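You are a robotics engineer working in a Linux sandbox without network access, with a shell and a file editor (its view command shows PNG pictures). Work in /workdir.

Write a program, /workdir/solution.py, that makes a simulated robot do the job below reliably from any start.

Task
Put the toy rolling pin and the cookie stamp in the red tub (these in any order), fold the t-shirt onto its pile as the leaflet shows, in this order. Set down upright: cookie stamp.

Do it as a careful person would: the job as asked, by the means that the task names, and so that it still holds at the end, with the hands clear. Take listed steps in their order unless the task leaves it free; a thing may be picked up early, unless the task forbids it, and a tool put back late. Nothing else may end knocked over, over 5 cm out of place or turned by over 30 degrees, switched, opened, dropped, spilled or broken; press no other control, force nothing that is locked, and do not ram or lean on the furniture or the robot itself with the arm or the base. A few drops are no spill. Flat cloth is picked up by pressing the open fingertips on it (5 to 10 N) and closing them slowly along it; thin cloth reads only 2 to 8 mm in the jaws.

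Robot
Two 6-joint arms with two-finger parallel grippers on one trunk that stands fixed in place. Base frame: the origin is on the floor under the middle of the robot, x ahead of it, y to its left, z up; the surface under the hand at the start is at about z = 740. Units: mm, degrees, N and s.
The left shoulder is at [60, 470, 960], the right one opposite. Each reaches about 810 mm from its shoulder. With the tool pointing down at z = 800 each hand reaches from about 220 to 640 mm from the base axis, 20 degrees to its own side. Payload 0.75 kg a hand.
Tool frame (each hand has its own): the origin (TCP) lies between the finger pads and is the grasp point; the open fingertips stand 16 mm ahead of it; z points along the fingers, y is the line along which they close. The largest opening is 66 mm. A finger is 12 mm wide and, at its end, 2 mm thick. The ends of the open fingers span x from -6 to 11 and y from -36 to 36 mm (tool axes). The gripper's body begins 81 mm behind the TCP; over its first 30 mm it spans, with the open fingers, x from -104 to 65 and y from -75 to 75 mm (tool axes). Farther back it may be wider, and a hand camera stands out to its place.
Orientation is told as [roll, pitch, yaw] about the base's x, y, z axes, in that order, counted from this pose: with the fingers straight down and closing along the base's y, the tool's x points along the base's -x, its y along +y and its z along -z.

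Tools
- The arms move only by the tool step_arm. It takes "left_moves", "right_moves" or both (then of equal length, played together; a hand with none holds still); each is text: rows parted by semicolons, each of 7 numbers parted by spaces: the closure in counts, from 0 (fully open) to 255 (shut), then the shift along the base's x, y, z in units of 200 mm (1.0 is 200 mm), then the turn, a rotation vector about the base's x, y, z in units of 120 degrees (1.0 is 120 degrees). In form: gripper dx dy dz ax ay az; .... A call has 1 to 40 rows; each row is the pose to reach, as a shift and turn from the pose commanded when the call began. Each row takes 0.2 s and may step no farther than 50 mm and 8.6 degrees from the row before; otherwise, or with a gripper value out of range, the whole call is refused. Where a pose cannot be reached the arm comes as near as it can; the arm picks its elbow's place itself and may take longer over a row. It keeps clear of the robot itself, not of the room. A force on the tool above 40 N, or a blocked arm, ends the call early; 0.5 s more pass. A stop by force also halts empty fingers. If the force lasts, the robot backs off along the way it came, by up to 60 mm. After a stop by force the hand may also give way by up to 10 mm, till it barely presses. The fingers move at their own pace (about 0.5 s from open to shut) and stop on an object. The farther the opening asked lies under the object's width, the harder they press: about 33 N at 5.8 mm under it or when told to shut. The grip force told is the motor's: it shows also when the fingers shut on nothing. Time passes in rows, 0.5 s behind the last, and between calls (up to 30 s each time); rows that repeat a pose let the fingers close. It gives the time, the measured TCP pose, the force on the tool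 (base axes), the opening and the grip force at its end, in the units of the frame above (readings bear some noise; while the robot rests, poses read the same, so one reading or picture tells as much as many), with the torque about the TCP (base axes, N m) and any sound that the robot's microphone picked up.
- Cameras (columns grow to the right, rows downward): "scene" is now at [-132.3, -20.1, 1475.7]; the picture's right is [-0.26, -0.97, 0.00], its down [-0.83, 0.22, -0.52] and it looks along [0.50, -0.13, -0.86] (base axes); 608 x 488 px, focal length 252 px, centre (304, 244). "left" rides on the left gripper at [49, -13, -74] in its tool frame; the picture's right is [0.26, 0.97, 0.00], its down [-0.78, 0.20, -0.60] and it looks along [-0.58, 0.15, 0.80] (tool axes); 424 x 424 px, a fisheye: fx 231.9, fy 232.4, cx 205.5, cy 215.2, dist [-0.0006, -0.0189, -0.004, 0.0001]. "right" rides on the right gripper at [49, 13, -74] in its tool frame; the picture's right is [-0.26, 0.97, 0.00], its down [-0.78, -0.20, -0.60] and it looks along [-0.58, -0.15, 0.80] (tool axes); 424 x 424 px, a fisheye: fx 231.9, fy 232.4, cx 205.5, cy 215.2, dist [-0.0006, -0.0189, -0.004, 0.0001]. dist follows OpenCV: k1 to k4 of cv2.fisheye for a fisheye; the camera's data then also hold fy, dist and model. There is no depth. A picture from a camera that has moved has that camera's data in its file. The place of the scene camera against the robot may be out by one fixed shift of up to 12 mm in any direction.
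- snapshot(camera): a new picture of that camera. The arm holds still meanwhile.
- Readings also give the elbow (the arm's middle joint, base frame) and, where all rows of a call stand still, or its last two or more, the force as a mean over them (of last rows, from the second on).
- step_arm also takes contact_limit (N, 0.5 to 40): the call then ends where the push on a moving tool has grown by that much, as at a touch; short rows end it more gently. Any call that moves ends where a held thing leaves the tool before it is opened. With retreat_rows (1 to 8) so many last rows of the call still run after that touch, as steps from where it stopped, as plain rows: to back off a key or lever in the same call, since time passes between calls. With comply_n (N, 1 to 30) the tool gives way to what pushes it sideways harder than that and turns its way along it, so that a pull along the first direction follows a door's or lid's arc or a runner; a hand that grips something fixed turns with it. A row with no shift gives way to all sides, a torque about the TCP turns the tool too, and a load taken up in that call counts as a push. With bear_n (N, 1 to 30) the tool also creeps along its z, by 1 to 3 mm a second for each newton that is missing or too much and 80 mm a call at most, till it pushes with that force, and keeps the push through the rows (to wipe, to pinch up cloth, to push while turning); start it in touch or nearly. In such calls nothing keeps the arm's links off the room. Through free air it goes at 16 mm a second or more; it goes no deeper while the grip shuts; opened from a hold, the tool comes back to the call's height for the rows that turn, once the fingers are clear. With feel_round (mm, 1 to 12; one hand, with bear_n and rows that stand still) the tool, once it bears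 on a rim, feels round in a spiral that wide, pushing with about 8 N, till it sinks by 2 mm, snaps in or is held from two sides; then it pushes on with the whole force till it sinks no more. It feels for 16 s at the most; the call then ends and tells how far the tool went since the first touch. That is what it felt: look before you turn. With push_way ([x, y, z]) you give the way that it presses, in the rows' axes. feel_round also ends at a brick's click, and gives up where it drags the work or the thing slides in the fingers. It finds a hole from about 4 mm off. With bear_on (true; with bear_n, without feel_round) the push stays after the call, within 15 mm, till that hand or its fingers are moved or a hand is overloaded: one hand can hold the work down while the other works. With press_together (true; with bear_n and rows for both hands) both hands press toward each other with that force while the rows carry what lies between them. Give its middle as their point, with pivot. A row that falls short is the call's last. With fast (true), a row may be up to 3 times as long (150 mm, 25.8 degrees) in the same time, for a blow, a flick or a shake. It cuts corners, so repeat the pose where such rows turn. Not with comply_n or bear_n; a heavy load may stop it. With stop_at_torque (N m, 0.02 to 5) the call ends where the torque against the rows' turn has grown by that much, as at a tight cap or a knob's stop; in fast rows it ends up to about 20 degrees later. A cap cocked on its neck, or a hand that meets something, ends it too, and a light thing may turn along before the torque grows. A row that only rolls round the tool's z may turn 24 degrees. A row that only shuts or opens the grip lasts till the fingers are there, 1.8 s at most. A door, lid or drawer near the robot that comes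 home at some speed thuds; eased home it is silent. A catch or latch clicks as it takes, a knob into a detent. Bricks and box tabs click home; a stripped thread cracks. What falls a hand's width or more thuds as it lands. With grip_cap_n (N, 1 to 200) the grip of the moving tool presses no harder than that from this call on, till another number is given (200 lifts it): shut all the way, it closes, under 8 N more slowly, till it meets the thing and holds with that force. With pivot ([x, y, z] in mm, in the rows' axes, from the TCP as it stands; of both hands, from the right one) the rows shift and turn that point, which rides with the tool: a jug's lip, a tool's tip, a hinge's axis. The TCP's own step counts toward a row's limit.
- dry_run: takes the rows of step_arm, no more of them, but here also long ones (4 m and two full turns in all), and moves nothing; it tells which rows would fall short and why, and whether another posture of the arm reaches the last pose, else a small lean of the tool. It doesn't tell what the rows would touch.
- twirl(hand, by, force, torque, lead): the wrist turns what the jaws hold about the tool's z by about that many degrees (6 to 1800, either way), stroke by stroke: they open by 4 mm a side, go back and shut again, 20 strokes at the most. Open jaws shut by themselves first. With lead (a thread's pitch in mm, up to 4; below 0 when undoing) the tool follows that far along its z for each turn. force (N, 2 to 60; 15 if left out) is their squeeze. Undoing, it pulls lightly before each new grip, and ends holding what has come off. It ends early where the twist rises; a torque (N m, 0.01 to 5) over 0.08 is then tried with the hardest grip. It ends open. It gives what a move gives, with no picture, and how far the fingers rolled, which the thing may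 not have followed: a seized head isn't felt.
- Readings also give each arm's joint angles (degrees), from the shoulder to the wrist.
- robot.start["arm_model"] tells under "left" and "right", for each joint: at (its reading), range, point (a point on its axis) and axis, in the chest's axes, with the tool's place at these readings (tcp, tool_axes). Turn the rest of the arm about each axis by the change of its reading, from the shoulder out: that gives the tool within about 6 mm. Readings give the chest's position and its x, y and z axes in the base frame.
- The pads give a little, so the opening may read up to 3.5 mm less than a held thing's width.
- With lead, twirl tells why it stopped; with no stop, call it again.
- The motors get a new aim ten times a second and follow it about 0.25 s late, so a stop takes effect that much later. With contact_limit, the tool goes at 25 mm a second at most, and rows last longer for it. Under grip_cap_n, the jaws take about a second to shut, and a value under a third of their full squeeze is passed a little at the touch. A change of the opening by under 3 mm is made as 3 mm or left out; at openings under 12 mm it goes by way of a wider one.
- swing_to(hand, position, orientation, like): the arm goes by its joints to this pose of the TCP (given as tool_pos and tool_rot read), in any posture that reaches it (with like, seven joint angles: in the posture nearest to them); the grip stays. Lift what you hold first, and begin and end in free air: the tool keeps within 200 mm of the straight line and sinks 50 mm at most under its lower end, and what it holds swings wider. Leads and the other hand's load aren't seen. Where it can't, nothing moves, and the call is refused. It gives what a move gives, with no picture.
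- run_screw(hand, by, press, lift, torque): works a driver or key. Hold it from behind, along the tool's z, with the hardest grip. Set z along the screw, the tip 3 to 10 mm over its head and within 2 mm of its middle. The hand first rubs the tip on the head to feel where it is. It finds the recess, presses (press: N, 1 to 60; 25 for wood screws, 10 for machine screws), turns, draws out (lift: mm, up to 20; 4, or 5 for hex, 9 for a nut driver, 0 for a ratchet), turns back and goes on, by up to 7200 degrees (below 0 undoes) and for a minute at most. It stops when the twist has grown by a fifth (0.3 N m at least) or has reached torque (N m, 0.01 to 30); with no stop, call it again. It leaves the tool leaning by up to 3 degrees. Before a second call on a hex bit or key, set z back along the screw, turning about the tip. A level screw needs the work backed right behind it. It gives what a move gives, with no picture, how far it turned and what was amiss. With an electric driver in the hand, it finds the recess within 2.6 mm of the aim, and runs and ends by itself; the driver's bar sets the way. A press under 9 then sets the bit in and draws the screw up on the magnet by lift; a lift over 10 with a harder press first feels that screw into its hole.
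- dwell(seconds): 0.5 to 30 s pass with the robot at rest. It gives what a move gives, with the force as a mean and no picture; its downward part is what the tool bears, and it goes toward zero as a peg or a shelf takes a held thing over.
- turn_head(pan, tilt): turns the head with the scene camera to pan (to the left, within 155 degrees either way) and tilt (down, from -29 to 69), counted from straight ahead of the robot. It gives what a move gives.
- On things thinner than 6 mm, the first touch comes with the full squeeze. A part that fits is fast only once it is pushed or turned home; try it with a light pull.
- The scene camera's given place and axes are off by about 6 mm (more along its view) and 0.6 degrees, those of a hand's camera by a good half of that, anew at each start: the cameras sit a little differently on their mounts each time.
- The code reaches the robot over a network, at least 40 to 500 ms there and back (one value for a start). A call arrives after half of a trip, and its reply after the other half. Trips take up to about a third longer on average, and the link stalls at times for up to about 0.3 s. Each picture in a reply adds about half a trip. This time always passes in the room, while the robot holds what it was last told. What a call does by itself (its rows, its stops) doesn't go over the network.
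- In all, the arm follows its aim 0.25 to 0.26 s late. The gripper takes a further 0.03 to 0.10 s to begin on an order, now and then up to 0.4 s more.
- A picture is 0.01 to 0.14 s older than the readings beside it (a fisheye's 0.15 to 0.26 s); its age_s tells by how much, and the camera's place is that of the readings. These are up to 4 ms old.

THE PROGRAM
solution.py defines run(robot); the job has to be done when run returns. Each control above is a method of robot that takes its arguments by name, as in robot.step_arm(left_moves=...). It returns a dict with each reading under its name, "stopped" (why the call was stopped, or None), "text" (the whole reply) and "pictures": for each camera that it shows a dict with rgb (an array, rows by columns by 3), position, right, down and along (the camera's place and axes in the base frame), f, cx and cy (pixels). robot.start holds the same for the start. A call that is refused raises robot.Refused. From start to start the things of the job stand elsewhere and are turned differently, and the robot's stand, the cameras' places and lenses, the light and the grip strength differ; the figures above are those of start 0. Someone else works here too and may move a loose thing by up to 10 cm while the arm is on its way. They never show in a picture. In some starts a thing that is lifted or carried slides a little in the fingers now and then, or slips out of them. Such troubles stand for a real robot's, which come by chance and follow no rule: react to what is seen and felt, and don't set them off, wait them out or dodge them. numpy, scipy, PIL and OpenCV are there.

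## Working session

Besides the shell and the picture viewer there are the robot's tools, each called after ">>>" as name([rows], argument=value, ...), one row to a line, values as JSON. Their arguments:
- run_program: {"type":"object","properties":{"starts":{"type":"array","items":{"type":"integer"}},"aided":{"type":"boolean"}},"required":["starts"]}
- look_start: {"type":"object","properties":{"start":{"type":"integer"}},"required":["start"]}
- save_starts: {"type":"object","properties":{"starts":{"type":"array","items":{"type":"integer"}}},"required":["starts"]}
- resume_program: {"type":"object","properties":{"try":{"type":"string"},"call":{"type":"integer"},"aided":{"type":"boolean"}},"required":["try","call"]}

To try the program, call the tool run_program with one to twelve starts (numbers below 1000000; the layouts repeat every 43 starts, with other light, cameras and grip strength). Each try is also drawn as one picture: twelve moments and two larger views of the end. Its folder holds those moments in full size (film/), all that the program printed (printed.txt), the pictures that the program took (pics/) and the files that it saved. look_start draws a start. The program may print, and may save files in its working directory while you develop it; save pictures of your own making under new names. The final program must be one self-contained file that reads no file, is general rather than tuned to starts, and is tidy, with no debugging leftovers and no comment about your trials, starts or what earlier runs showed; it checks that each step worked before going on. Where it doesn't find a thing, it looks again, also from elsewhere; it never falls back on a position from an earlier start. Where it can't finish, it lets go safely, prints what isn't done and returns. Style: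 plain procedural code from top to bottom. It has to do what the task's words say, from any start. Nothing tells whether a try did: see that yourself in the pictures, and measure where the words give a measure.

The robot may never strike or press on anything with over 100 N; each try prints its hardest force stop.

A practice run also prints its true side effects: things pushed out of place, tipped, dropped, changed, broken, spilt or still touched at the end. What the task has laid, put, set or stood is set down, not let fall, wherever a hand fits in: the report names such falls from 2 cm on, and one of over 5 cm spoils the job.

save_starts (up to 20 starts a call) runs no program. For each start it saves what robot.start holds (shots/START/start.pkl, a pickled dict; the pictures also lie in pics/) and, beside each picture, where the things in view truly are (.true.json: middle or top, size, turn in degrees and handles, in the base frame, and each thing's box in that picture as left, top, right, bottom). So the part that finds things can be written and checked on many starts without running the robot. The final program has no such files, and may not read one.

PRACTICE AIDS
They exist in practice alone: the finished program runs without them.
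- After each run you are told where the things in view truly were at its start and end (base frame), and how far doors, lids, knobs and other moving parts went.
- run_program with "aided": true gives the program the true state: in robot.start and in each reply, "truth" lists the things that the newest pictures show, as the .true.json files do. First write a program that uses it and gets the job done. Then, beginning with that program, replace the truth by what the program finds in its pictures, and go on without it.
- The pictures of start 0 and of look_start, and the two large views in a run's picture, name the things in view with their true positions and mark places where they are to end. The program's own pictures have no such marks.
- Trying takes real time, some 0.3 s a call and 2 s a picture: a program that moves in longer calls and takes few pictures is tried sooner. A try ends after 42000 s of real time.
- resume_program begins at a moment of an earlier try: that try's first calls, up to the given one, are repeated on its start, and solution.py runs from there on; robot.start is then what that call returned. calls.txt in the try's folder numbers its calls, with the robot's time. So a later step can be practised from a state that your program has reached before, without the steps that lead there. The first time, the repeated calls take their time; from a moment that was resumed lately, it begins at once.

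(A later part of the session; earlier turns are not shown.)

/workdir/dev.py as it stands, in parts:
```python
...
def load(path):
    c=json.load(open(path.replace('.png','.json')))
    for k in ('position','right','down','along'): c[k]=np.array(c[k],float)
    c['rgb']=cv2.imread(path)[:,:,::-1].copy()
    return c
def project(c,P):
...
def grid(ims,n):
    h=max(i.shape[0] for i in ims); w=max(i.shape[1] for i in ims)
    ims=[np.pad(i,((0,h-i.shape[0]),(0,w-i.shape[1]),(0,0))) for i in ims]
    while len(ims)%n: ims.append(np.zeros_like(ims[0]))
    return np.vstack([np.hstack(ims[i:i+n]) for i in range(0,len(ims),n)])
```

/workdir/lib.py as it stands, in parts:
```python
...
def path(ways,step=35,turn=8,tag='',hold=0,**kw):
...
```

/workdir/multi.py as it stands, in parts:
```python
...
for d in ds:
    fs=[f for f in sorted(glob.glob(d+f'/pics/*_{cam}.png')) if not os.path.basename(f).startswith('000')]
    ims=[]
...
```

>>> run_program(starts=[0,3,9,16,21,5,2,6,7,15,10,24], aided=true)

```text
start 0: the program ran to its end; ended at 143 s after 77 calls; force stops 0; side effects: none; picture: runs/009_start0/film.png
truly, at the start (base frame, mm): toy rolling pin middle [337.0, 117.0, 756.0], turned -70.0 degrees; kid tub top [505.0, 110.0, 744.0], turned -90.0 degrees; cookie stamp middle [446.0, -34.0, 771.0], turned -109.0 degrees; teal t-shirt middle [505.0, -239.0, 742.0], its own corners (two of the hem, then the upper outer ends) [[287.0, -107.0, 742.0], [314.0, -407.0, 743.0], [626.0, -460.0, 743.0], [586.0, -1.0, 743.0]], the middle of its top edge [684.0, -224.0, 742.0], 100% lying open; red tub middle [505.0, 110.0, 762.0], turned -90.0 degrees; hexagon cake middle [345.0, 510.0, 758.0], turned -90.0 degrees
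truly, at the end (base frame, mm): toy rolling pin middle [522.0, 111.0, 760.0], turned 6.0 degrees; kid tub top [504.0, 117.0, 744.0], turned -91.0 degrees; cookie stamp middle [442.0, 135.0, 775.0], turned -100.0 degrees; teal t-shirt middle [461.0, -553.0, 797.0], its own corners (two of the hem, then the upper outer ends) [[482.0, -454.0, 791.0], [426.0, -499.0, 793.0], [530.0, -547.0, 769.0], [511.0, -499.0, 810.0]], the middle of its top edge [566.0, -592.0, 787.0], 32% lying open; red tub middle [504.0, 117.0, 762.0], turned -91.0 degrees; folded yellow t-shirt middle [425.0, -575.0, 770.0], turned -74.0 degrees; folded pink t-shirt middle [429.0, -565.0, 750.0], turned -77.0 degrees; jam tart middle [365.0, -815.0, 750.0], turned -90.0 degrees; chocolate brownie middle [455.0, -815.0, 751.0], turned -95.0 degrees; honey bun middle [365.0, -900.0, 752.0], turned -90.0 degrees; hexagon cake middle [345.0, 510.0, 758.0], turned -90.0 degrees; cake square middle [455.0, -900.0, 752.0], turned -86.0 degrees
truly, parts that move: white pastry box inner wall turns from 90 (shut) to 0 (open) degrees: 0 at the start, 0 to 0 on the way, 0 at the end

start 3: the program ran to its end; ended at 144 s after 77 calls; force stops 0; side effects: none; picture: runs/009_start3/film.png
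truly, at the start (base frame, mm): toy rolling pin middle [371.0, 156.0, 756.0], turned 79.0 degrees; kid tub top [555.0, 160.0, 744.0], turned -90.0 degrees; cookie stamp middle [440.0, -7.0, 771.0], turned -114.0 degrees; teal t-shirt middle [555.0, -190.0, 742.0], its own corners (two of the hem, then the upper outer ends) [[337.0, -57.0, 742.0], [364.0, -357.0, 743.0], [676.0, -410.0, 743.0], [636.0, 49.0, 743.0]], the middle of its top edge [734.0, -174.0, 742.0], 100% lying open; red tub middle [555.0, 160.0, 762.0], turned -90.0 degrees
truly, at the end (base frame, mm): toy rolling pin middle [570.0, 174.0, 760.0], turned -169.0 degrees; kid tub top [553.0, 169.0, 744.0], turned -94.0 degrees; cookie stamp middle [493.0, 190.0, 775.0], turned -100.0 degrees; teal t-shirt middle [470.0, -529.0, 799.0], its own corners (two of the hem, then the upper outer ends) [[519.0, -461.0, 782.0], [487.0, -614.0, 782.0], [542.0, -586.0, 784.0], [433.0, -523.0, 789.0]], the middle of its top edge [539.0, -545.0, 790.0], 25% lying open; folded yellow t-shirt middle [469.0, -518.0, 770.0], turned -108.0 degrees; red tub middle [553.0, 169.0, 762.0], turned -94.0 degrees; folded pink t-shirt middle [472.0, -515.0, 750.0], turned -111.0 degrees; jam tart middle [415.0, -765.0, 750.0], turned -90.0 degrees; chocolate brownie middle [505.0, -765.0, 751.0], turned -95.0 degrees; honey bun middle [415.0, -850.0, 752.0], turned -90.0 degrees; cake square middle [505.0, -850.0, 752.0], turned -86.0 degrees

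start 9: the program ran to its end; ended at 160 s after 91 calls; force stops 0; side effects: none; picture: runs/009_start9/film.png
truly, at the start (base frame, mm): toy rolling pin middle [283.0, 204.0, 756.0], turned -87.0 degrees; kid tub top [455.0, 260.0, 744.0], turned -90.0 degrees; cookie stamp middle [396.0, 107.0, 771.0], turned -99.0 degrees; teal t-shirt middle [455.0, -90.0, 742.0], its own corners (two of the hem, then the upper outer ends) [[237.0, 43.0, 742.0], [264.0, -257.0, 743.0], [576.0, -310.0, 743.0], [536.0, 149.0, 743.0]], the middle of its top edge [634.0, -74.0, 742.0], 100% lying open; red tub middle [455.0, 260.0, 762.0], turned -90.0 degrees
truly, at the end (base frame, mm): toy rolling pin middle [469.0, 267.0, 760.0], turned 14.0 degrees; kid tub top [449.0, 274.0, 744.0], turned -92.0 degrees; cookie stamp middle [390.0, 296.0, 775.0], turned -86.0 degrees; teal t-shirt middle [404.0, -63.0, 748.0], its own corners (two of the hem, then the upper outer ends) [[453.0, 156.0, 742.0], [358.0, 115.0, 742.0], [404.0, -189.0, 744.0], [400.0, -121.0, 741.0]], the middle of its top edge [431.0, -232.0, 742.0], 60% lying open; folded yellow t-shirt middle [363.0, -420.0, 770.0], turned -97.0 degrees; jam tart middle [315.0, -665.0, 750.0], turned -90.0 degrees; red tub middle [449.0, 274.0, 762.0], turned -92.0 degrees; chocolate brownie middle [405.0, -665.0, 751.0], turned -95.0 degrees; folded pink t-shirt middle [368.0, -416.0, 750.0], turned -99.0 degrees; honey bun middle [315.0, -750.0, 752.0], turned -90.0 degrees; cake square middle [405.0, -750.0, 752.0], turned -86.0 degrees; t-shirt leaflet middle [629.0, -558.0, 873.0], turned -89.0 degrees; hexagon cake middle [295.0, 660.0, 758.0], turned -90.0 degrees; white pastry box inner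 wall middle [390.0, -852.0, 741.0], turned to 0.0 degrees (shut 90.0, open 0.0); white pastry box wall top middle [390.0, -879.0, 741.0], turned to -0.0 degrees (shut 90.0, open 0.0)
truly, parts that move: white pastry box inner wall turns from 90 (shut) to 0 (open) degrees: 0 at the start, 0 to 0 on the way, 0 at the end; white pastry box wall top turns from 90 (shut) to 0 (open) degrees: -0 at the start, -0 to -0 on the way, -0 at the end; white pastry box right front ear turns from 90 (shut) to 0 (open) degrees: -0 at the start, -0 to -0 on the way, -0 at the end; white pastry box front wall turns from 90 (shut) to 0 (open) degrees: -0 at the start, -0 to -0 on the way, -0 at the end

start 16: the program ran to its end; ended at 142 s after 77 calls; force stops 0; side effects: none; picture: runs/009_start16/film.png
truly, at the start (base frame, mm): toy rolling pin middle [282.0, 118.0, 756.0], turned -81.0 degrees; kid tub top [455.0, 160.0, 744.0], turned -90.0 degrees; cookie stamp middle [383.0, 33.0, 771.0], turned -99.0 degrees; teal t-shirt middle [455.0, -190.0, 742.0], its own corners (two of the hem, then the upper outer ends) [[237.0, -57.0, 742.0], [264.0, -357.0, 743.0], [576.0, -410.0, 743.0], [536.0, 49.0, 743.0]], the middle of its top edge [634.0, -174.0, 742.0], 100% lying open; red tub middle [455.0, 160.0, 762.0], turned -90.0 degrees
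truly, at the end (base frame, mm): toy rolling pin middle [474.0, 157.0, 760.0], turned 9.0 degrees; kid tub top [455.0, 165.0, 744.0], turned -91.0 degrees; cookie stamp middle [391.0, 186.0, 775.0], turned -88.0 degrees; teal t-shirt middle [414.0, -558.0, 805.0], its own corners (two of the hem, then the upper outer ends) [[412.0, -568.0, 814.0], [437.0, -525.0, 788.0], [438.0, -497.0, 788.0], [422.0, -583.0, 804.0]], the middle of its top edge [485.0, -522.0, 778.0], 23% lying open; red tub middle [455.0, 165.0, 762.0], turned -91.0 degrees; folded yellow t-shirt middle [383.0, -550.0, 770.0], turned -118.0 degrees; folded pink t-shirt middle [385.0, -547.0, 750.0], turned -120.0 degrees; jam tart middle [315.0, -765.0, 750.0], turned -90.0 degrees; chocolate brownie middle [405.0, -765.0, 751.0], turned -95.0 degrees; honey bun middle [315.0, -850.0, 752.0], turned -90.0 degrees; cake square middle [405.0, -850.0, 752.0], turned -86.0 degrees; t-shirt leaflet middle [647.0, -669.0, 873.0], turned -84.0 degrees
truly, parts that move: white pastry box inner wall turns from 90 (shut) to 0 (open) degrees: 0 at the start, 0 to 0 on the way, 0 at the end; white pastry box wall top turns from 90 (shut) to 0 (open) degrees: -0 at the start, -0 to -0 on the way, -0 at the end

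start 21: the program ran to its end; ended at 152 s after 77 calls; force stops 0; side effects: none; picture: runs/009_start21/film.png
truly, at the start (base frame, mm): toy rolling pin middle [382.0, 135.0, 756.0], turned -76.0 degrees; kid tub top [555.0, 110.0, 744.0], turned -90.0 degrees; cookie stamp middle [438.0, 4.0, 771.0], turned -82.0 degrees; teal t-shirt middle [555.0, -239.0, 742.0], its own corners (two of the hem, then the upper outer ends) [[337.0, -107.0, 742.0], [364.0, -407.0, 743.0], [676.0, -460.0, 743.0], [636.0, -1.0, 743.0]], the middle of its top edge [734.0, -224.0, 742.0], 100% lying open; red tub middle [555.0, 110.0, 762.0], turned -90.0 degrees
truly, at the end (base frame, mm): toy rolling pin middle [565.0, 113.0, 760.0], turned 13.0 degrees; kid tub top [550.0, 121.0, 744.0], turned -91.0 degrees; cookie stamp middle [490.0, 145.0, 775.0], turned -71.0 degrees; teal t-shirt middle [490.0, -603.0, 802.0], its own corners (two of the hem, then the upper outer ends) [[551.0, -560.0, 782.0], [516.0, -652.0, 791.0], [557.0, -622.0, 793.0], [574.0, -567.0, 792.0]], the middle of its top edge [574.0, -615.0, 785.0], 24% lying open; red tub middle [550.0, 121.0, 762.0], turned -91.0 degrees; folded yellow t-shirt middle [495.0, -591.0, 770.0], turned -112.0 degrees; folded pink t-shirt middle [498.0, -588.0, 750.0], turned -115.0 degrees; jam tart middle [415.0, -815.0, 750.0], turned -90.0 degrees; chocolate brownie middle [505.0, -815.0, 751.0], turned -95.0 degrees; hexagon cake middle [395.0, 510.0, 758.0], turned -90.0 degrees; honey bun middle [415.0, -900.0, 752.0], turned -90.0 degrees
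truly, parts that move: white pastry box inner wall turns from 90 (shut) to 0 (open) degrees: 0 at the start, 0 to 0 on the way, 0 at the end

start 5: the program ran to its end; ended at 201 s after 91 calls; force stops 0; side effects: none; picture: runs/009_start5/film.png
truly, at the start (base frame, mm): toy rolling pin middle [355.0, 86.0, 756.0], turned -82.0 degrees; kid tub top [555.0, 160.0, 744.0], turned -90.0 degrees; cookie stamp middle [492.0, 11.0, 771.0], turned -60.0 degrees; teal t-shirt middle [555.0, -189.0, 742.0], its own corners (two of the hem, then the upper outer ends) [[337.0, -57.0, 742.0], [364.0, -357.0, 743.0], [676.0, -410.0, 743.0], [635.0, 49.0, 743.0]], the middle of its top edge [734.0, -174.0, 742.0], 100% lying open; red tub middle [555.0, 160.0, 762.0], turned -90.0 degrees
truly, at the end (base frame, mm): toy rolling pin middle [567.0, 166.0, 760.0], turned 8.0 degrees; kid tub top [548.0, 171.0, 744.0], turned -91.0 degrees; cookie stamp middle [488.0, 192.0, 775.0], turned -48.0 degrees; teal t-shirt middle [500.0, -569.0, 797.0], its own corners (two of the hem, then the upper outer ends) [[563.0, -550.0, 782.0], [496.0, -560.0, 782.0], [600.0, -630.0, 744.0], [559.0, -482.0, 785.0]], the middle of its top edge [562.0, -590.0, 816.0], 27% lying open; folded yellow t-shirt middle [491.0, -555.0, 770.0], turned -83.0 degrees; folded pink t-shirt middle [497.0, -546.0, 750.0], turned -85.0 degrees; jam tart middle [415.0, -765.0, 750.0], turned -90.0 degrees; hexagon cake middle [395.0, 560.0, 758.0], turned -90.0 degrees; chocolate brownie middle [505.0, -765.0, 751.0], turned -95.0 degrees; red tub middle [548.0, 171.0, 762.0], turned -91.0 degrees; honey bun middle [415.0, -850.0, 752.0], turned -90.0 degrees; hexagon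 cake middle [395.0, 650.0, 758.0], turned -90.0 degrees; cake square middle [505.0, -850.0, 752.0], turned -86.0 degrees; birthday candle middle [524.0, 620.0, 775.0], turned -90.0 degrees
truly, parts that move: white pastry box inner wall turns from 90 (shut) to 0 (open) degrees: 0 at the start, 0 to 0 on the way, 0 at the end; white pastry box wall top turns from 90 (shut) to 0 (open) degrees: -0 at the start, -0 to -0 on the way, -0 at the end

start 2: the program ran to its end; ended at 156 s after 90 calls; force stops 3, the hardest at 45 N; side effects: none; picture: runs/009_start2/film.png
truly, at the start (base frame, mm): toy rolling pin middle [322.0, 210.0, 756.0], turned -102.0 degrees; kid tub top [505.0, 210.0, 744.0], turned -90.0 degrees; cookie stamp middle [468.0, 77.0, 771.0], turned -90.0 degrees; teal t-shirt middle [505.0, -140.0, 742.0], its own corners (two of the hem, then the upper outer ends) [[287.0, -7.0, 742.0], [314.0, -307.0, 743.0], [626.0, -360.0, 743.0], [586.0, 99.0, 743.0]], the middle of its top edge [684.0, -124.0, 742.0], 100% lying open; red tub middle [505.0, 210.0, 762.0], turned -90.0 degrees
truly, at the end (base frame, mm): toy rolling pin middle [515.0, 202.0, 760.0], turned 8.0 degrees; kid tub top [496.0, 214.0, 744.0], turned -91.0 degrees; cookie stamp middle [427.0, 232.0, 775.0], turned -78.0 degrees; teal t-shirt middle [435.0, -104.0, 745.0], its own corners (two of the hem, then the upper outer ends) [[344.0, 82.0, 756.0], [472.0, 114.0, 742.0], [644.0, -158.0, 743.0], [496.0, -181.0, 748.0]], the middle of its top edge [449.0, -284.0, 742.0], 73% lying open; folded yellow t-shirt middle [426.0, -462.0, 770.0], turned -85.0 degrees; folded pink t-shirt middle [431.0, -455.0, 750.0], turned -87.0 degrees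; jam tart middle [365.0, -715.0, 750.0], turned -90.0 degrees; red tub middle [496.0, 214.0, 762.0], turned -91.0 degrees; chocolate brownie middle [455.0, -715.0, 751.0], turned -95.0 degrees; honey bun middle [365.0, -800.0, 752.0], turned -90.0 degrees; cake square middle [455.0, -800.0, 752.0], turned -86.0 degrees; t-shirt leaflet middle [686.0, -630.0, 873.0], turned -95.0 degrees; white pastry box inner wall middle [440.0, -902.0, 741.0], turned to 0.0 degrees (shut 90.0, open 0.0)
truly, parts that move: white pastry box inner wall turns from 90 (shut) to 0 (open) degrees: 0 at the start, 0 to 0 on the way, 0 at the end

start 6: the program ran to its end; ended at 177 s after 89 calls; force stops 0; side effects: none; picture: runs/009_start6/film.png
truly, at the start (base frame, mm): toy rolling pin middle [342.0, 103.0, 756.0], turned -90.0 degrees; kid tub top [505.0, 210.0, 744.0], turned -90.0 degrees; cookie stamp middle [452.0, 52.0, 771.0], turned -78.0 degrees; teal t-shirt middle [505.0, -140.0, 742.0], its own corners (two of the hem, then the upper outer ends) [[287.0, -7.0, 742.0], [314.0, -307.0, 743.0], [626.0, -360.0, 743.0], [586.0, 99.0, 743.0]], the middle of its top edge [684.0, -124.0, 742.0], 100% lying open; red tub middle [505.0, 210.0, 762.0], turned -90.0 degrees; folded yellow t-shirt middle [431.0, -462.0, 770.0], turned -110.0 degrees; folded pink t-shirt middle [434.0, -460.0, 750.0], turned -112.0 degrees
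truly, at the end (base frame, mm): toy rolling pin middle [517.0, 212.0, 760.0], turned 9.0 degrees; kid tub top [501.0, 212.0, 744.0], turned -91.0 degrees; cookie stamp middle [438.0, 230.0, 775.0], turned -64.0 degrees; teal t-shirt middle [409.0, -440.0, 800.0], its own corners (two of the hem, then the upper outer ends) [[509.0, -435.0, 790.0], [467.0, -484.0, 782.0], [505.0, -519.0, 782.0], [377.0, -457.0, 793.0]], the middle of its top edge [444.0, -467.0, 819.0], 25% lying open; red tub middle [501.0, 212.0, 762.0], turned -91.0 degrees; folded yellow t-shirt middle [431.0, -462.0, 770.0], turned -110.0 degrees; jam tart middle [365.0, -715.0, 750.0], turned -90.0 degrees; folded pink t-shirt middle [434.0, -460.0, 750.0], turned -112.0 degrees; chocolate brownie middle [455.0, -715.0, 751.0], turned -95.0 degrees; honey bun middle [365.0, -800.0, 752.0], turned -90.0 degrees; cake square middle [455.0, -800.0, 752.0], turned -86.0 degrees; t-shirt leaflet middle [706.0, -658.0, 873.0], turned -93.0 degrees; white pastry box inner wall middle [440.0, -902.0, 741.0], turned to 0.0 degrees (shut 90.0, open 0.0)
truly, parts that move: white pastry box inner wall turns from 90 (shut) to 0 (open) degrees: 0 at the start, 0 to 0 on the way, 0 at the end

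start 7: the program ran to its end; ended at 165 s after 90 calls; force stops 3, the hardest at 40 N; side effects: none; picture: runs/009_start7/film.png
truly, at the start (base frame, mm): toy rolling pin middle [317.0, 130.0, 756.0], turned -86.0 degrees; kid tub top [505.0, 210.0, 744.0], turned -90.0 degrees; cookie stamp middle [448.0, 100.0, 771.0], turned -117.0 degrees; teal t-shirt middle [505.0, -140.0, 742.0], its own corners (two of the hem, then the upper outer ends) [[287.0, -7.0, 742.0], [314.0, -307.0, 743.0], [626.0, -360.0, 743.0], [586.0, 99.0, 743.0]], the middle of its top edge [684.0, -124.0, 742.0], 100% lying open; red tub middle [505.0, 210.0, 762.0], turned -90.0 degrees; folded yellow t-shirt middle [422.0, -537.0, 770.0], turned -112.0 degrees; folded pink t-shirt middle [425.0, -535.0, 750.0], turned -115.0 degrees
truly, at the end (base frame, mm): toy rolling pin middle [516.0, 212.0, 760.0], turned 10.0 degrees; kid tub top [503.0, 210.0, 744.0], turned -90.0 degrees; cookie stamp middle [435.0, 228.0, 775.0], turned -107.0 degrees; teal t-shirt middle [438.0, -109.0, 745.0], its own corners (two of the hem, then the upper outer ends) [[351.0, 69.0, 748.0], [475.0, 117.0, 742.0], [650.0, -150.0, 741.0], [493.0, -203.0, 748.0]], the middle of its top edge [462.0, -285.0, 742.0], 74% lying open; folded yellow t-shirt middle [422.0, -537.0, 770.0], turned -112.0 degrees; red tub middle [503.0, 210.0, 762.0], turned -90.0 degrees; folded pink t-shirt middle [425.0, -535.0, 750.0], turned -115.0 degrees; jam tart middle [365.0, -715.0, 750.0], turned -90.0 degrees; chocolate brownie middle [455.0, -715.0, 751.0], turned -95.0 degrees; honey bun middle [365.0, -800.0, 752.0], turned -90.0 degrees; cake square middle [455.0, -800.0, 752.0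], turned -86.0 degrees; t-shirt leaflet middle [700.0, -592.0, 873.0], turned -86.0 degrees; white pastry box inner wall middle [440.0, -902.0, 741.0], turned to 0.0 degrees (shut 90.0, open 0.0)
truly, parts that move: white pastry box inner wall turns from 90 (shut) to 0 (open) degrees: 0 at the start, 0 to 0 on the way, 0 at the end; white pastry box wall top turns from 90 (shut) to 0 (open) degrees: -0 at the start, -0 to -0 on the way, -0 at the end; white pastry box front wall turns from 90 (shut) to 0 (open) degrees: -0 at the start, -0 to -0 on the way, -0 at the end

start 15: the program ran to its end; ended at 177 s after 89 calls; force stops 0; side effects: none; picture: runs/009_start15/film.png
truly, at the start (base frame, mm): toy rolling pin middle [323.0, 146.0, 756.0], turned -106.0 degrees; kid tub top [505.0, 210.0, 744.0], turned -90.0 degrees; cookie stamp middle [461.0, 61.0, 771.0], turned -70.0 degrees; teal t-shirt middle [505.0, -140.0, 742.0], its own corners (two of the hem, then the upper outer ends) [[287.0, -7.0, 742.0], [314.0, -307.0, 743.0], [626.0, -360.0, 743.0], [586.0, 99.0, 743.0]], the middle of its top edge [684.0, -124.0, 742.0], 100% lying open; red tub middle [505.0, 210.0, 762.0], turned -90.0 degrees; folded yellow t-shirt middle [399.0, -442.0, 770.0], turned -89.0 degrees; folded pink t-shirt middle [405.0, -437.0, 750.0], turned -91.0 degrees
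truly, at the end (base frame, mm): toy rolling pin middle [521.0, 210.0, 760.0], turned 9.0 degrees; kid tub top [501.0, 219.0, 744.0], turned -93.0 degrees; cookie stamp middle [438.0, 239.0, 775.0], turned -58.0 degrees; teal t-shirt middle [348.0, -444.0, 794.0], its own corners (two of the hem, then the upper outer ends) [[447.0, -390.0, 792.0], [443.0, -534.0, 784.0], [363.0, -431.0, 785.0], [361.0, -488.0, 790.0]], the middle of its top edge [442.0, -439.0, 792.0], 28% lying open; red tub middle [501.0, 219.0, 762.0], turned -93.0 degrees; folded yellow t-shirt middle [399.0, -442.0, 770.0], turned -89.0 degrees; folded pink t-shirt middle [405.0, -437.0, 750.0], turned -91.0 degrees; jam tart middle [365.0, -715.0, 750.0], turned -90.0 degrees; chocolate brownie middle [455.0, -715.0, 751.0], turned -95.0 degrees; honey bun middle [365.0, -800.0, 752.0], turned -90.0 degrees; cake square middle [455.0, -800.0, 752.0], turned -86.0 degrees; t-shirt leaflet middle [682.0, -642.0, 873.0], turned -98.0 degrees; white pastry box inner wall middle [440.0, -902.0, 741.0], turned to 0.0 degrees (shut 90.0, open 0.0)
truly, parts that move: white pastry box inner wall turns from 90 (shut) to 0 (open) degrees: 0 at the start, 0 to 0 on the way, 0 at the end

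start 10: the program ran to its end; ended at 166 s after 90 calls; force stops 4, the hardest at 46 N; side effects: none; picture: runs/009_start10/film.png
truly, at the start (base frame, mm): toy rolling pin middle [327.0, 166.0, 756.0], turned 119.0 degrees; kid tub top [505.0, 160.0, 744.0], turned -90.0 degrees; cookie stamp middle [368.0, 19.0, 771.0], turned -51.0 degrees; teal t-shirt middle [505.0, -190.0, 742.0], its own corners (two of the hem, then the upper outer ends) [[287.0, -57.0, 742.0], [314.0, -357.0, 743.0], [626.0, -410.0, 743.0], [586.0, 49.0, 743.0]], the middle of its top edge [684.0, -174.0, 742.0], 100% lying open; red tub middle [505.0, 160.0, 762.0], turned -90.0 degrees
truly, at the end (base frame, mm): toy rolling pin middle [516.0, 175.0, 760.0], turned -171.0 degrees; kid tub top [501.0, 172.0, 744.0], turned -91.0 degrees; cookie stamp middle [438.0, 193.0, 775.0], turned -34.0 degrees; teal t-shirt middle [466.0, -500.0, 778.0], its own corners (two of the hem, then the upper outer ends) [[422.0, -548.0, 827.0], [477.0, -543.0, 820.0], [450.0, -461.0, 746.0], [526.0, -484.0, 757.0]], the middle of its top edge [476.0, -493.0, 742.0], 23% lying open; red tub middle [501.0, 172.0, 762.0], turned -91.0 degrees; folded yellow t-shirt middle [414.0, -588.0, 770.0], turned -89.0 degrees; folded pink t-shirt middle [420.0, -583.0, 750.0], turned -91.0 degrees; jam tart middle [365.0, -765.0, 750.0], turned -90.0 degrees; chocolate brownie middle [455.0, -765.0, 751.0], turned -95.0 degrees; honey bun middle [365.0, -850.0, 752.0], turned -90.0 degrees; cake square middle [455.0, -850.0, 752.0], turned -86.0 degrees
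truly, parts that move: white pastry box inner wall turns from 90 (shut) to 0 (open) degrees: 0 at the start, 0 to 0 on the way, 0 at the end; white pastry box wall top turns from 90 (shut) to 0 (open) degrees: -0 at the start, -0 to -0 on the way, -0 at the end; white pastry box right front ear turns from 90 (shut) to 0 (open) degrees: -0 at the start, -0 to -0 on the way, -0 at the end

start 24: the program ran to its end; ended at 165 s after 89 calls; force stops 0; side effects: toy rolling pin was let fall 2 cm into its place; picture: runs/009_start24/film.png
truly, at the start (base frame, mm): toy rolling pin middle [324.0, 165.0, 756.0], turned -95.0 degrees; kid tub top [505.0, 160.0, 744.0], turned -90.0 degrees; cookie stamp middle [403.0, 23.0, 771.0], turned -72.0 degrees; teal t-shirt middle [505.0, -190.0, 742.0], its own corners (two of the hem, then the upper outer ends) [[287.0, -57.0, 742.0], [314.0, -357.0, 743.0], [626.0, -410.0, 743.0], [586.0, 49.0, 743.0]], the middle of its top edge [684.0, -174.0, 742.0], 100% lying open; red tub middle [505.0, 160.0, 762.0], turned -90.0 degrees
truly, at the end (base frame, mm): toy rolling pin middle [287.0, 182.0, 756.0], turned -95.0 degrees; kid tub top [497.0, 171.0, 744.0], turned -93.0 degrees; cookie stamp middle [435.0, 189.0, 775.0], turned -58.0 degrees; teal t-shirt middle [368.0, -542.0, 800.0], its own corners (two of the hem, then the upper outer ends) [[456.0, -456.0, 789.0], [410.0, -556.0, 782.0], [501.0, -605.0, 784.0], [348.0, -598.0, 796.0]], the middle of its top edge [440.0, -540.0, 824.0], 27% lying open; red tub middle [497.0, 171.0, 762.0], turned -93.0 degrees; folded yellow t-shirt middle [398.0, -544.0, 770.0], turned -92.0 degrees; folded pink t-shirt middle [403.0, -539.0,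 750.0], turned -95.0 degrees; jam tart middle [365.0, -765.0, 750.0], turned -90.0 degrees; chocolate brownie middle [455.0, -765.0, 751.0], turned -95.0 degrees; honey bun middle [365.0, -850.0, 752.0], turned -90.0 degrees; cake square middle [455.0, -850.0, 752.0], turned -86.0 degrees; t-shirt leaflet middle [676.0, -688.0, 873.0], turned -92.0 degrees
truly, parts that move: white pastry box inner wall turns from 90 (shut) to 0 (open) degrees: 0 at the start, 0 to 0 on the way, 0 at the end
```

```bash
cd /workdir && cat > stage.py <<'E'
"python3 stage.py RUN starts tags [size]: pictures that follow the log lines with these tags"
import sys,re
from dev import *
run=sys.argv[1]; starts=sys.argv[2].split(','); cam=sys.argv[3]; idx=[int(i) for i in sys.argv[4].split(',')]; sz=int(sys.argv[5]) if len(sys.argv)>5 else 260
cols=[]
for s in starts:
    d=glob.glob(f'runs/{run}_start{s}')[0]
    fs=[f for f in sorted(glob.glob(d+f'/pics/*_{cam}.png')) if not os.path.basename(f).startswith('000')]
    ims=[]
    for i in idx:
        try: f=fs[i]
        except IndexError: ims.append(np.zeros((sz,sz,3),np.uint8)); continue
        if cam=='scene':
            c=load(f); u,v=project(c,[440,-310,790]).astype(int); u=min(max(u,110),498); v=min(max(v,110),378)
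            im=cv2.resize(c['rgb'][v-80:v+60,u-105:u+105,::-1],(sz,sz*2//3),interpolation=cv2.INTER_CUBIC)
        else: im=cv2.resize(cv2.imread(f)[::-1,::-1],(sz,sz),interpolation=cv2.INTER_AREA)
        cv2.putText(im,s+' '+os.path.basename(f)[:3],(2,14),0,.5,(0,255,255),1); ims.append(im)
    cols.append(np.vstack([i[:ims[0].shape[0]] for i in ims]))
cv2.imwrite('v/a.png',grid(cols,len(cols)))
E
python3 stage.py 009 0,3,16,21,9,5 scene 2,3,4,5,6,7,8,9,10,-1 270; grep -E "pinch|stopped|!|>" runs/009_start{0,3,16,21,9,5}/log.txt | cut -c10-160
```

```text
start0/log.txt:#21  36.3 [149] pinch l cmd [323,-170,734,-42,27,-24] err [1,-4,14] F [1,-3,11] w 3.2 g 20 q [73,66,0,45,-28,38,48] 
start0/log.txt:#27  50.7 [523] pinch r cmd [621,-136,736,12,18,4] err [-1,0,7] F [-10,-6,7] w 3.5 g 6 q [33,66,0,40,-7,57,23] 
start0/log.txt:#45  83.8 [965] pinch l cmd [309,-44,731,-85,0,0] err [2,-2,11] F [-1,1,10] w 3.2 g 33 q [64,60,0,50,1,69,-22] 
start0/log.txt:#45  83.8 [965] pinch r cmd [335,-351,732,-85,0,0] err [4,1,10] F [1,-1,13] w 2.9 g 33 q [24,20,0,132,-2,27,111] 
start0/log.txt:#60 116.2 [1364] pinch r cmd [436,-192,737,-2,0,0] err [-1,-2,5] F [0,0,3] w 1.9 g 34 q [36,39,0,92,0,48,38] 
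start3/log.txt:#21  39.4 [157] pinch l cmd [373,-121,737,-22,31,-13] err [0,1,9] F [-3,9,9] w 3.2 g 22 q [70,65,0,46,-33,48,65] 
start3/log.txt:#27  51.0 [437] pinch r cmd [591,-54,737,19,25,8] err [0,-1,6] F [-9,-8,7] w 2.8 g 29 q [41,66,0,43,-12,47,28] 
start3/log.txt:#45  86.4 [912] pinch l cmd [341,6,731,-85,0,0] err [-1,1,9] F [-3,5,7] w 3.2 g 33 q [58,53,0,64,1,63,-27] 
start3/log.txt:#45  86.4 [912] pinch r cmd [367,-301,734,-85,0,0] err [0,0,8] F [-2,-1,10] w 3.0 g 33 q [29,25,0,121,-2,33,116] 
start3/log.txt:#60 116.8 [1223] pinch r cmd [464,-146,737,0,0,0] err [-1,-1,6] F [-5,-4,7] w 3.7 g 33 q [39,47,0,76,0,56,38] 
start16/log.txt:     > left hand out of reach, approached as far as the arm can: row 10 (row 10: the arm would meet the robot's body; short by 14.0 mm 
start16/log.txt:     > left hand out of reach, approached as far as the arm can: row 1 (row 1: the arm would meet the robot's body; short by 6.0 mm and
start16/log.txt:#21  33.6 [40] pinch l cmd [272,-112,757,-10,24,-4] err [0,0,10] F [-2,8,2] w 40.6 g 0 q [78,62,0,44,-25,66,76] 
start16/log.txt:     > left hand out of reach, approached as far as the arm can: row 1 (row 1: the arm would meet the robot's body; short by 10.0 mm an
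start16/log.txt:     > left hand out of reach, approached as far as the arm can: row 1 (row 1: the arm would meet the robot's body; short by 5.0 mm and
start16/log.txt:#27  44.0 [134] pinch r cmd [580,-89,735,10,17,3] err [1,0,10] F [-2,-2,9] w 3.4 g 33 q [39,65,0,42,-9,58,32] 
start16/log.txt:#45  82.0 [776] pinch l cmd [306,9,735,-85,0,0] err [3,-2,7] F [2,-2,8] w 0.0 g 26 q [62,50,0,71,1,60,-24] 
start16/log.txt:#45  82.0 [776] pinch r cmd [331,-302,737,-85,0,0] err [3,1,9] F [2,0,11] w 7.9 g 15 q [32,21,0,128,-2,30,119] 
start16/log.txt:#60 115.4 [1269] pinch r cmd [383,-174,737,19,0,0] err [0,-2,8] F [-1,-3,8] w 2.2 g 9 q [42,35,0,100,1,44,23] 
start21/log.txt:#21  36.3 [137] pinch l cmd [375,-170,735,-64,17,-35] err [1,0,10] F [-3,8,8] w 1.9 g 34 q [63,66,0,47,3,27,-3] 
start21/log.txt:#27  47.4 [368] pinch r cmd [622,-115,736,16,21,6] err [0,0,8] F [-9,-5,7] w 2.9 g 29 q [34,65,0,42,-8,51,22] 
start21/log.txt:#45  88.6 [911] pinch l cmd [341,-45,733,-85,0,0] err [0,1,6] F [0,2,8] w 2.9 g 22 q [61,65,0,40,1,75,-24] 
start21/log.txt:#45  88.6 [911] pinch r cmd [367,-351,730,-85,0,0] err [4,0,12] F [-1,-2,20] w 7.1 g 6 q [22,23,0,126,-2,30,108] 
start21/log.txt:#60 124.0 [1379] pinch r cmd [449,-199,737,0,0,0] err [0,-1,8] F [-4,-2,6] w 4.0 g 33 q [35,40,0,90,0,50,34] 
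start9/log.txt:     ! wrist settle left [-30, 16, -1, 9, 1, 295] [387, 283, 776, -30, 19, -11, 0]
start9/log.txt:     ! wrist  left [-30, 17, -1, 8, 1, 295] [387, 283, 771, -30, 19, -11, 0]
start9/log.txt:     ! wrist  left [-30, 19, -1, 7, 1, 295] [387, 283, 762, -30, 19, -11, 42]
start9/log.txt:#21  40.7 [265] pinch l cmd [273,-19,728,5,0,0] err [1,-2,13] F [-1,2,12] w 6.6 g 4 q [67,51,0,69,-1,60,72] 
start9/log.txt:#27  50.8 [496] pinch r cmd [578,17,739,26,37,18] err [-2,-3,8] F [-9,-11,8] w 2.7 g 23 q [47,65,0,49,-26,28,39] 
start9/log.txt:#45  87.8 [1014] pinch l cmd [306,106,737,-85,0,0] err [-2,2,5] F [-1,2,2] w 2.0 g 13 q [56,36,0,99,1,45,-30] 
start9/log.txt:#45  87.8 [1014] pinch r cmd [334,-198,730,-85,0,0] err [-1,-2,12] F [-5,-6,12] w 6.2 g 3 q [45,29,0,113,-2,38,132] 
start9/log.txt:     > left hand out of reach, approached as far as the arm can: row 13 (row 13: the arm would meet the other arm; short by 13.0 mm and 
start9/log.txt:     > right hand out of reach, approached as far as the arm can: row 13 (row 13: the arm would meet the other arm; short by 31.0 mm and
start9/log.txt:     > right hand out of reach, approached as far as the arm can: row 2 (row 2: the arm would meet the other arm; short by 3.0 mm and 0.
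start9/log.txt:#60 112.6 [1210] pinch l cmd [356,-37,805,4,7,1] err [1,-3,3] F [-1,3,5] w 41.0 g 0 q [62,56,0,44,-6,76,67] 
start9/log.txt:#60 112.6 [1210] pinch r cmd [472,-74,802,3,3,1] err [1,1,7] F [-1,-3,-1] w 39.4 g 0 q [44,52,0,52,-2,74,42] 
start9/log.txt:     > right hand out of reach, approached as far as the arm can: row 1 (row 1: the arm would meet the other arm; short by 4.0 mm and 0.
start9/log.txt:     > right hand out of reach, approached as far as the arm can: row 1 (row 1: the arm would meet the other arm; short by 10.0 mm and 3
start9/log.txt:     > right hand out of reach, approached as far as the arm can: row 8 (row 8: the arm would meet the other arm; short by 14.0 mm and 1
start9/log.txt:#74 134.5 [1280] pinch r cmd [417,-58,732,4,0,0] err [0,5,29] F [0,0,2] w 0.0 g 17 q [50,50,0,66,0,61,46] 
start5/log.txt:#21  41.7 [165] pinch l cmd [375,-121,738,-22,31,-13] err [1,-1,11] F [-1,0,10] w 3.0 g 30 q [69,65,0,46,-33,48,65] 
start5/log.txt:#27  59.0 [582] pinch r cmd [591,-55,741,18,25,8] err [1,0,9] F [10,8,10] w 5.3 g 4 q [41,64,0,44,-13,47,30] 
start5/log.txt:#45  98.5 [1170] pinch l cmd [341,5,735,-85,0,0] err [-2,3,6] F [-6,10,5] w 2.5 g 31 q [58,53,0,64,1,63,-27] 
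start5/log.txt:#45  98.5 [1170] pinch r cmd [368,-299,737,-85,0,0] err [-4,-2,5] F [-1,0,2] w 3.2 g 31 q [30,25,0,121,-2,34,116] 
start5/log.txt:#60 134.0 [1690] pinch l cmd [411,-162,738,-61,21,-38] err [0,-1,9] F [1,-1,8] w 5.1 g 3 q [61,66,0,48,4,20,-3] 
start5/log.txt:#60 134.0 [1690] pinch r cmd [535,-148,736,3,0,0] err [-1,-1,7] F [-1,-2,8] w 4.4 g 6 q [34,59,0,51,0,69,31] 
start5/log.txt:     ! wrist mid left [-58, 38, 31, 8, -26, 470] [402, -53, 830, -61, 28, -36, 0]
start5/log.txt:     > left hand out of reach, approached as far as the arm can: row 13 (row 13: the arm can't take that pose from this posture; short b
start5/log.txt:     ! wrist let go left [-56, 39, 44, 1, -37, 444] [397, -16, 785, -62, 25, -35, 26]
start5/log.txt:#74 168.1 [2061] pinch r cmd [474,30,744,3,27,2] err [4,0,6] F [-1,-2,8] w 8.2 g 5 q [57,66,0,41,-25,58,64] 
```

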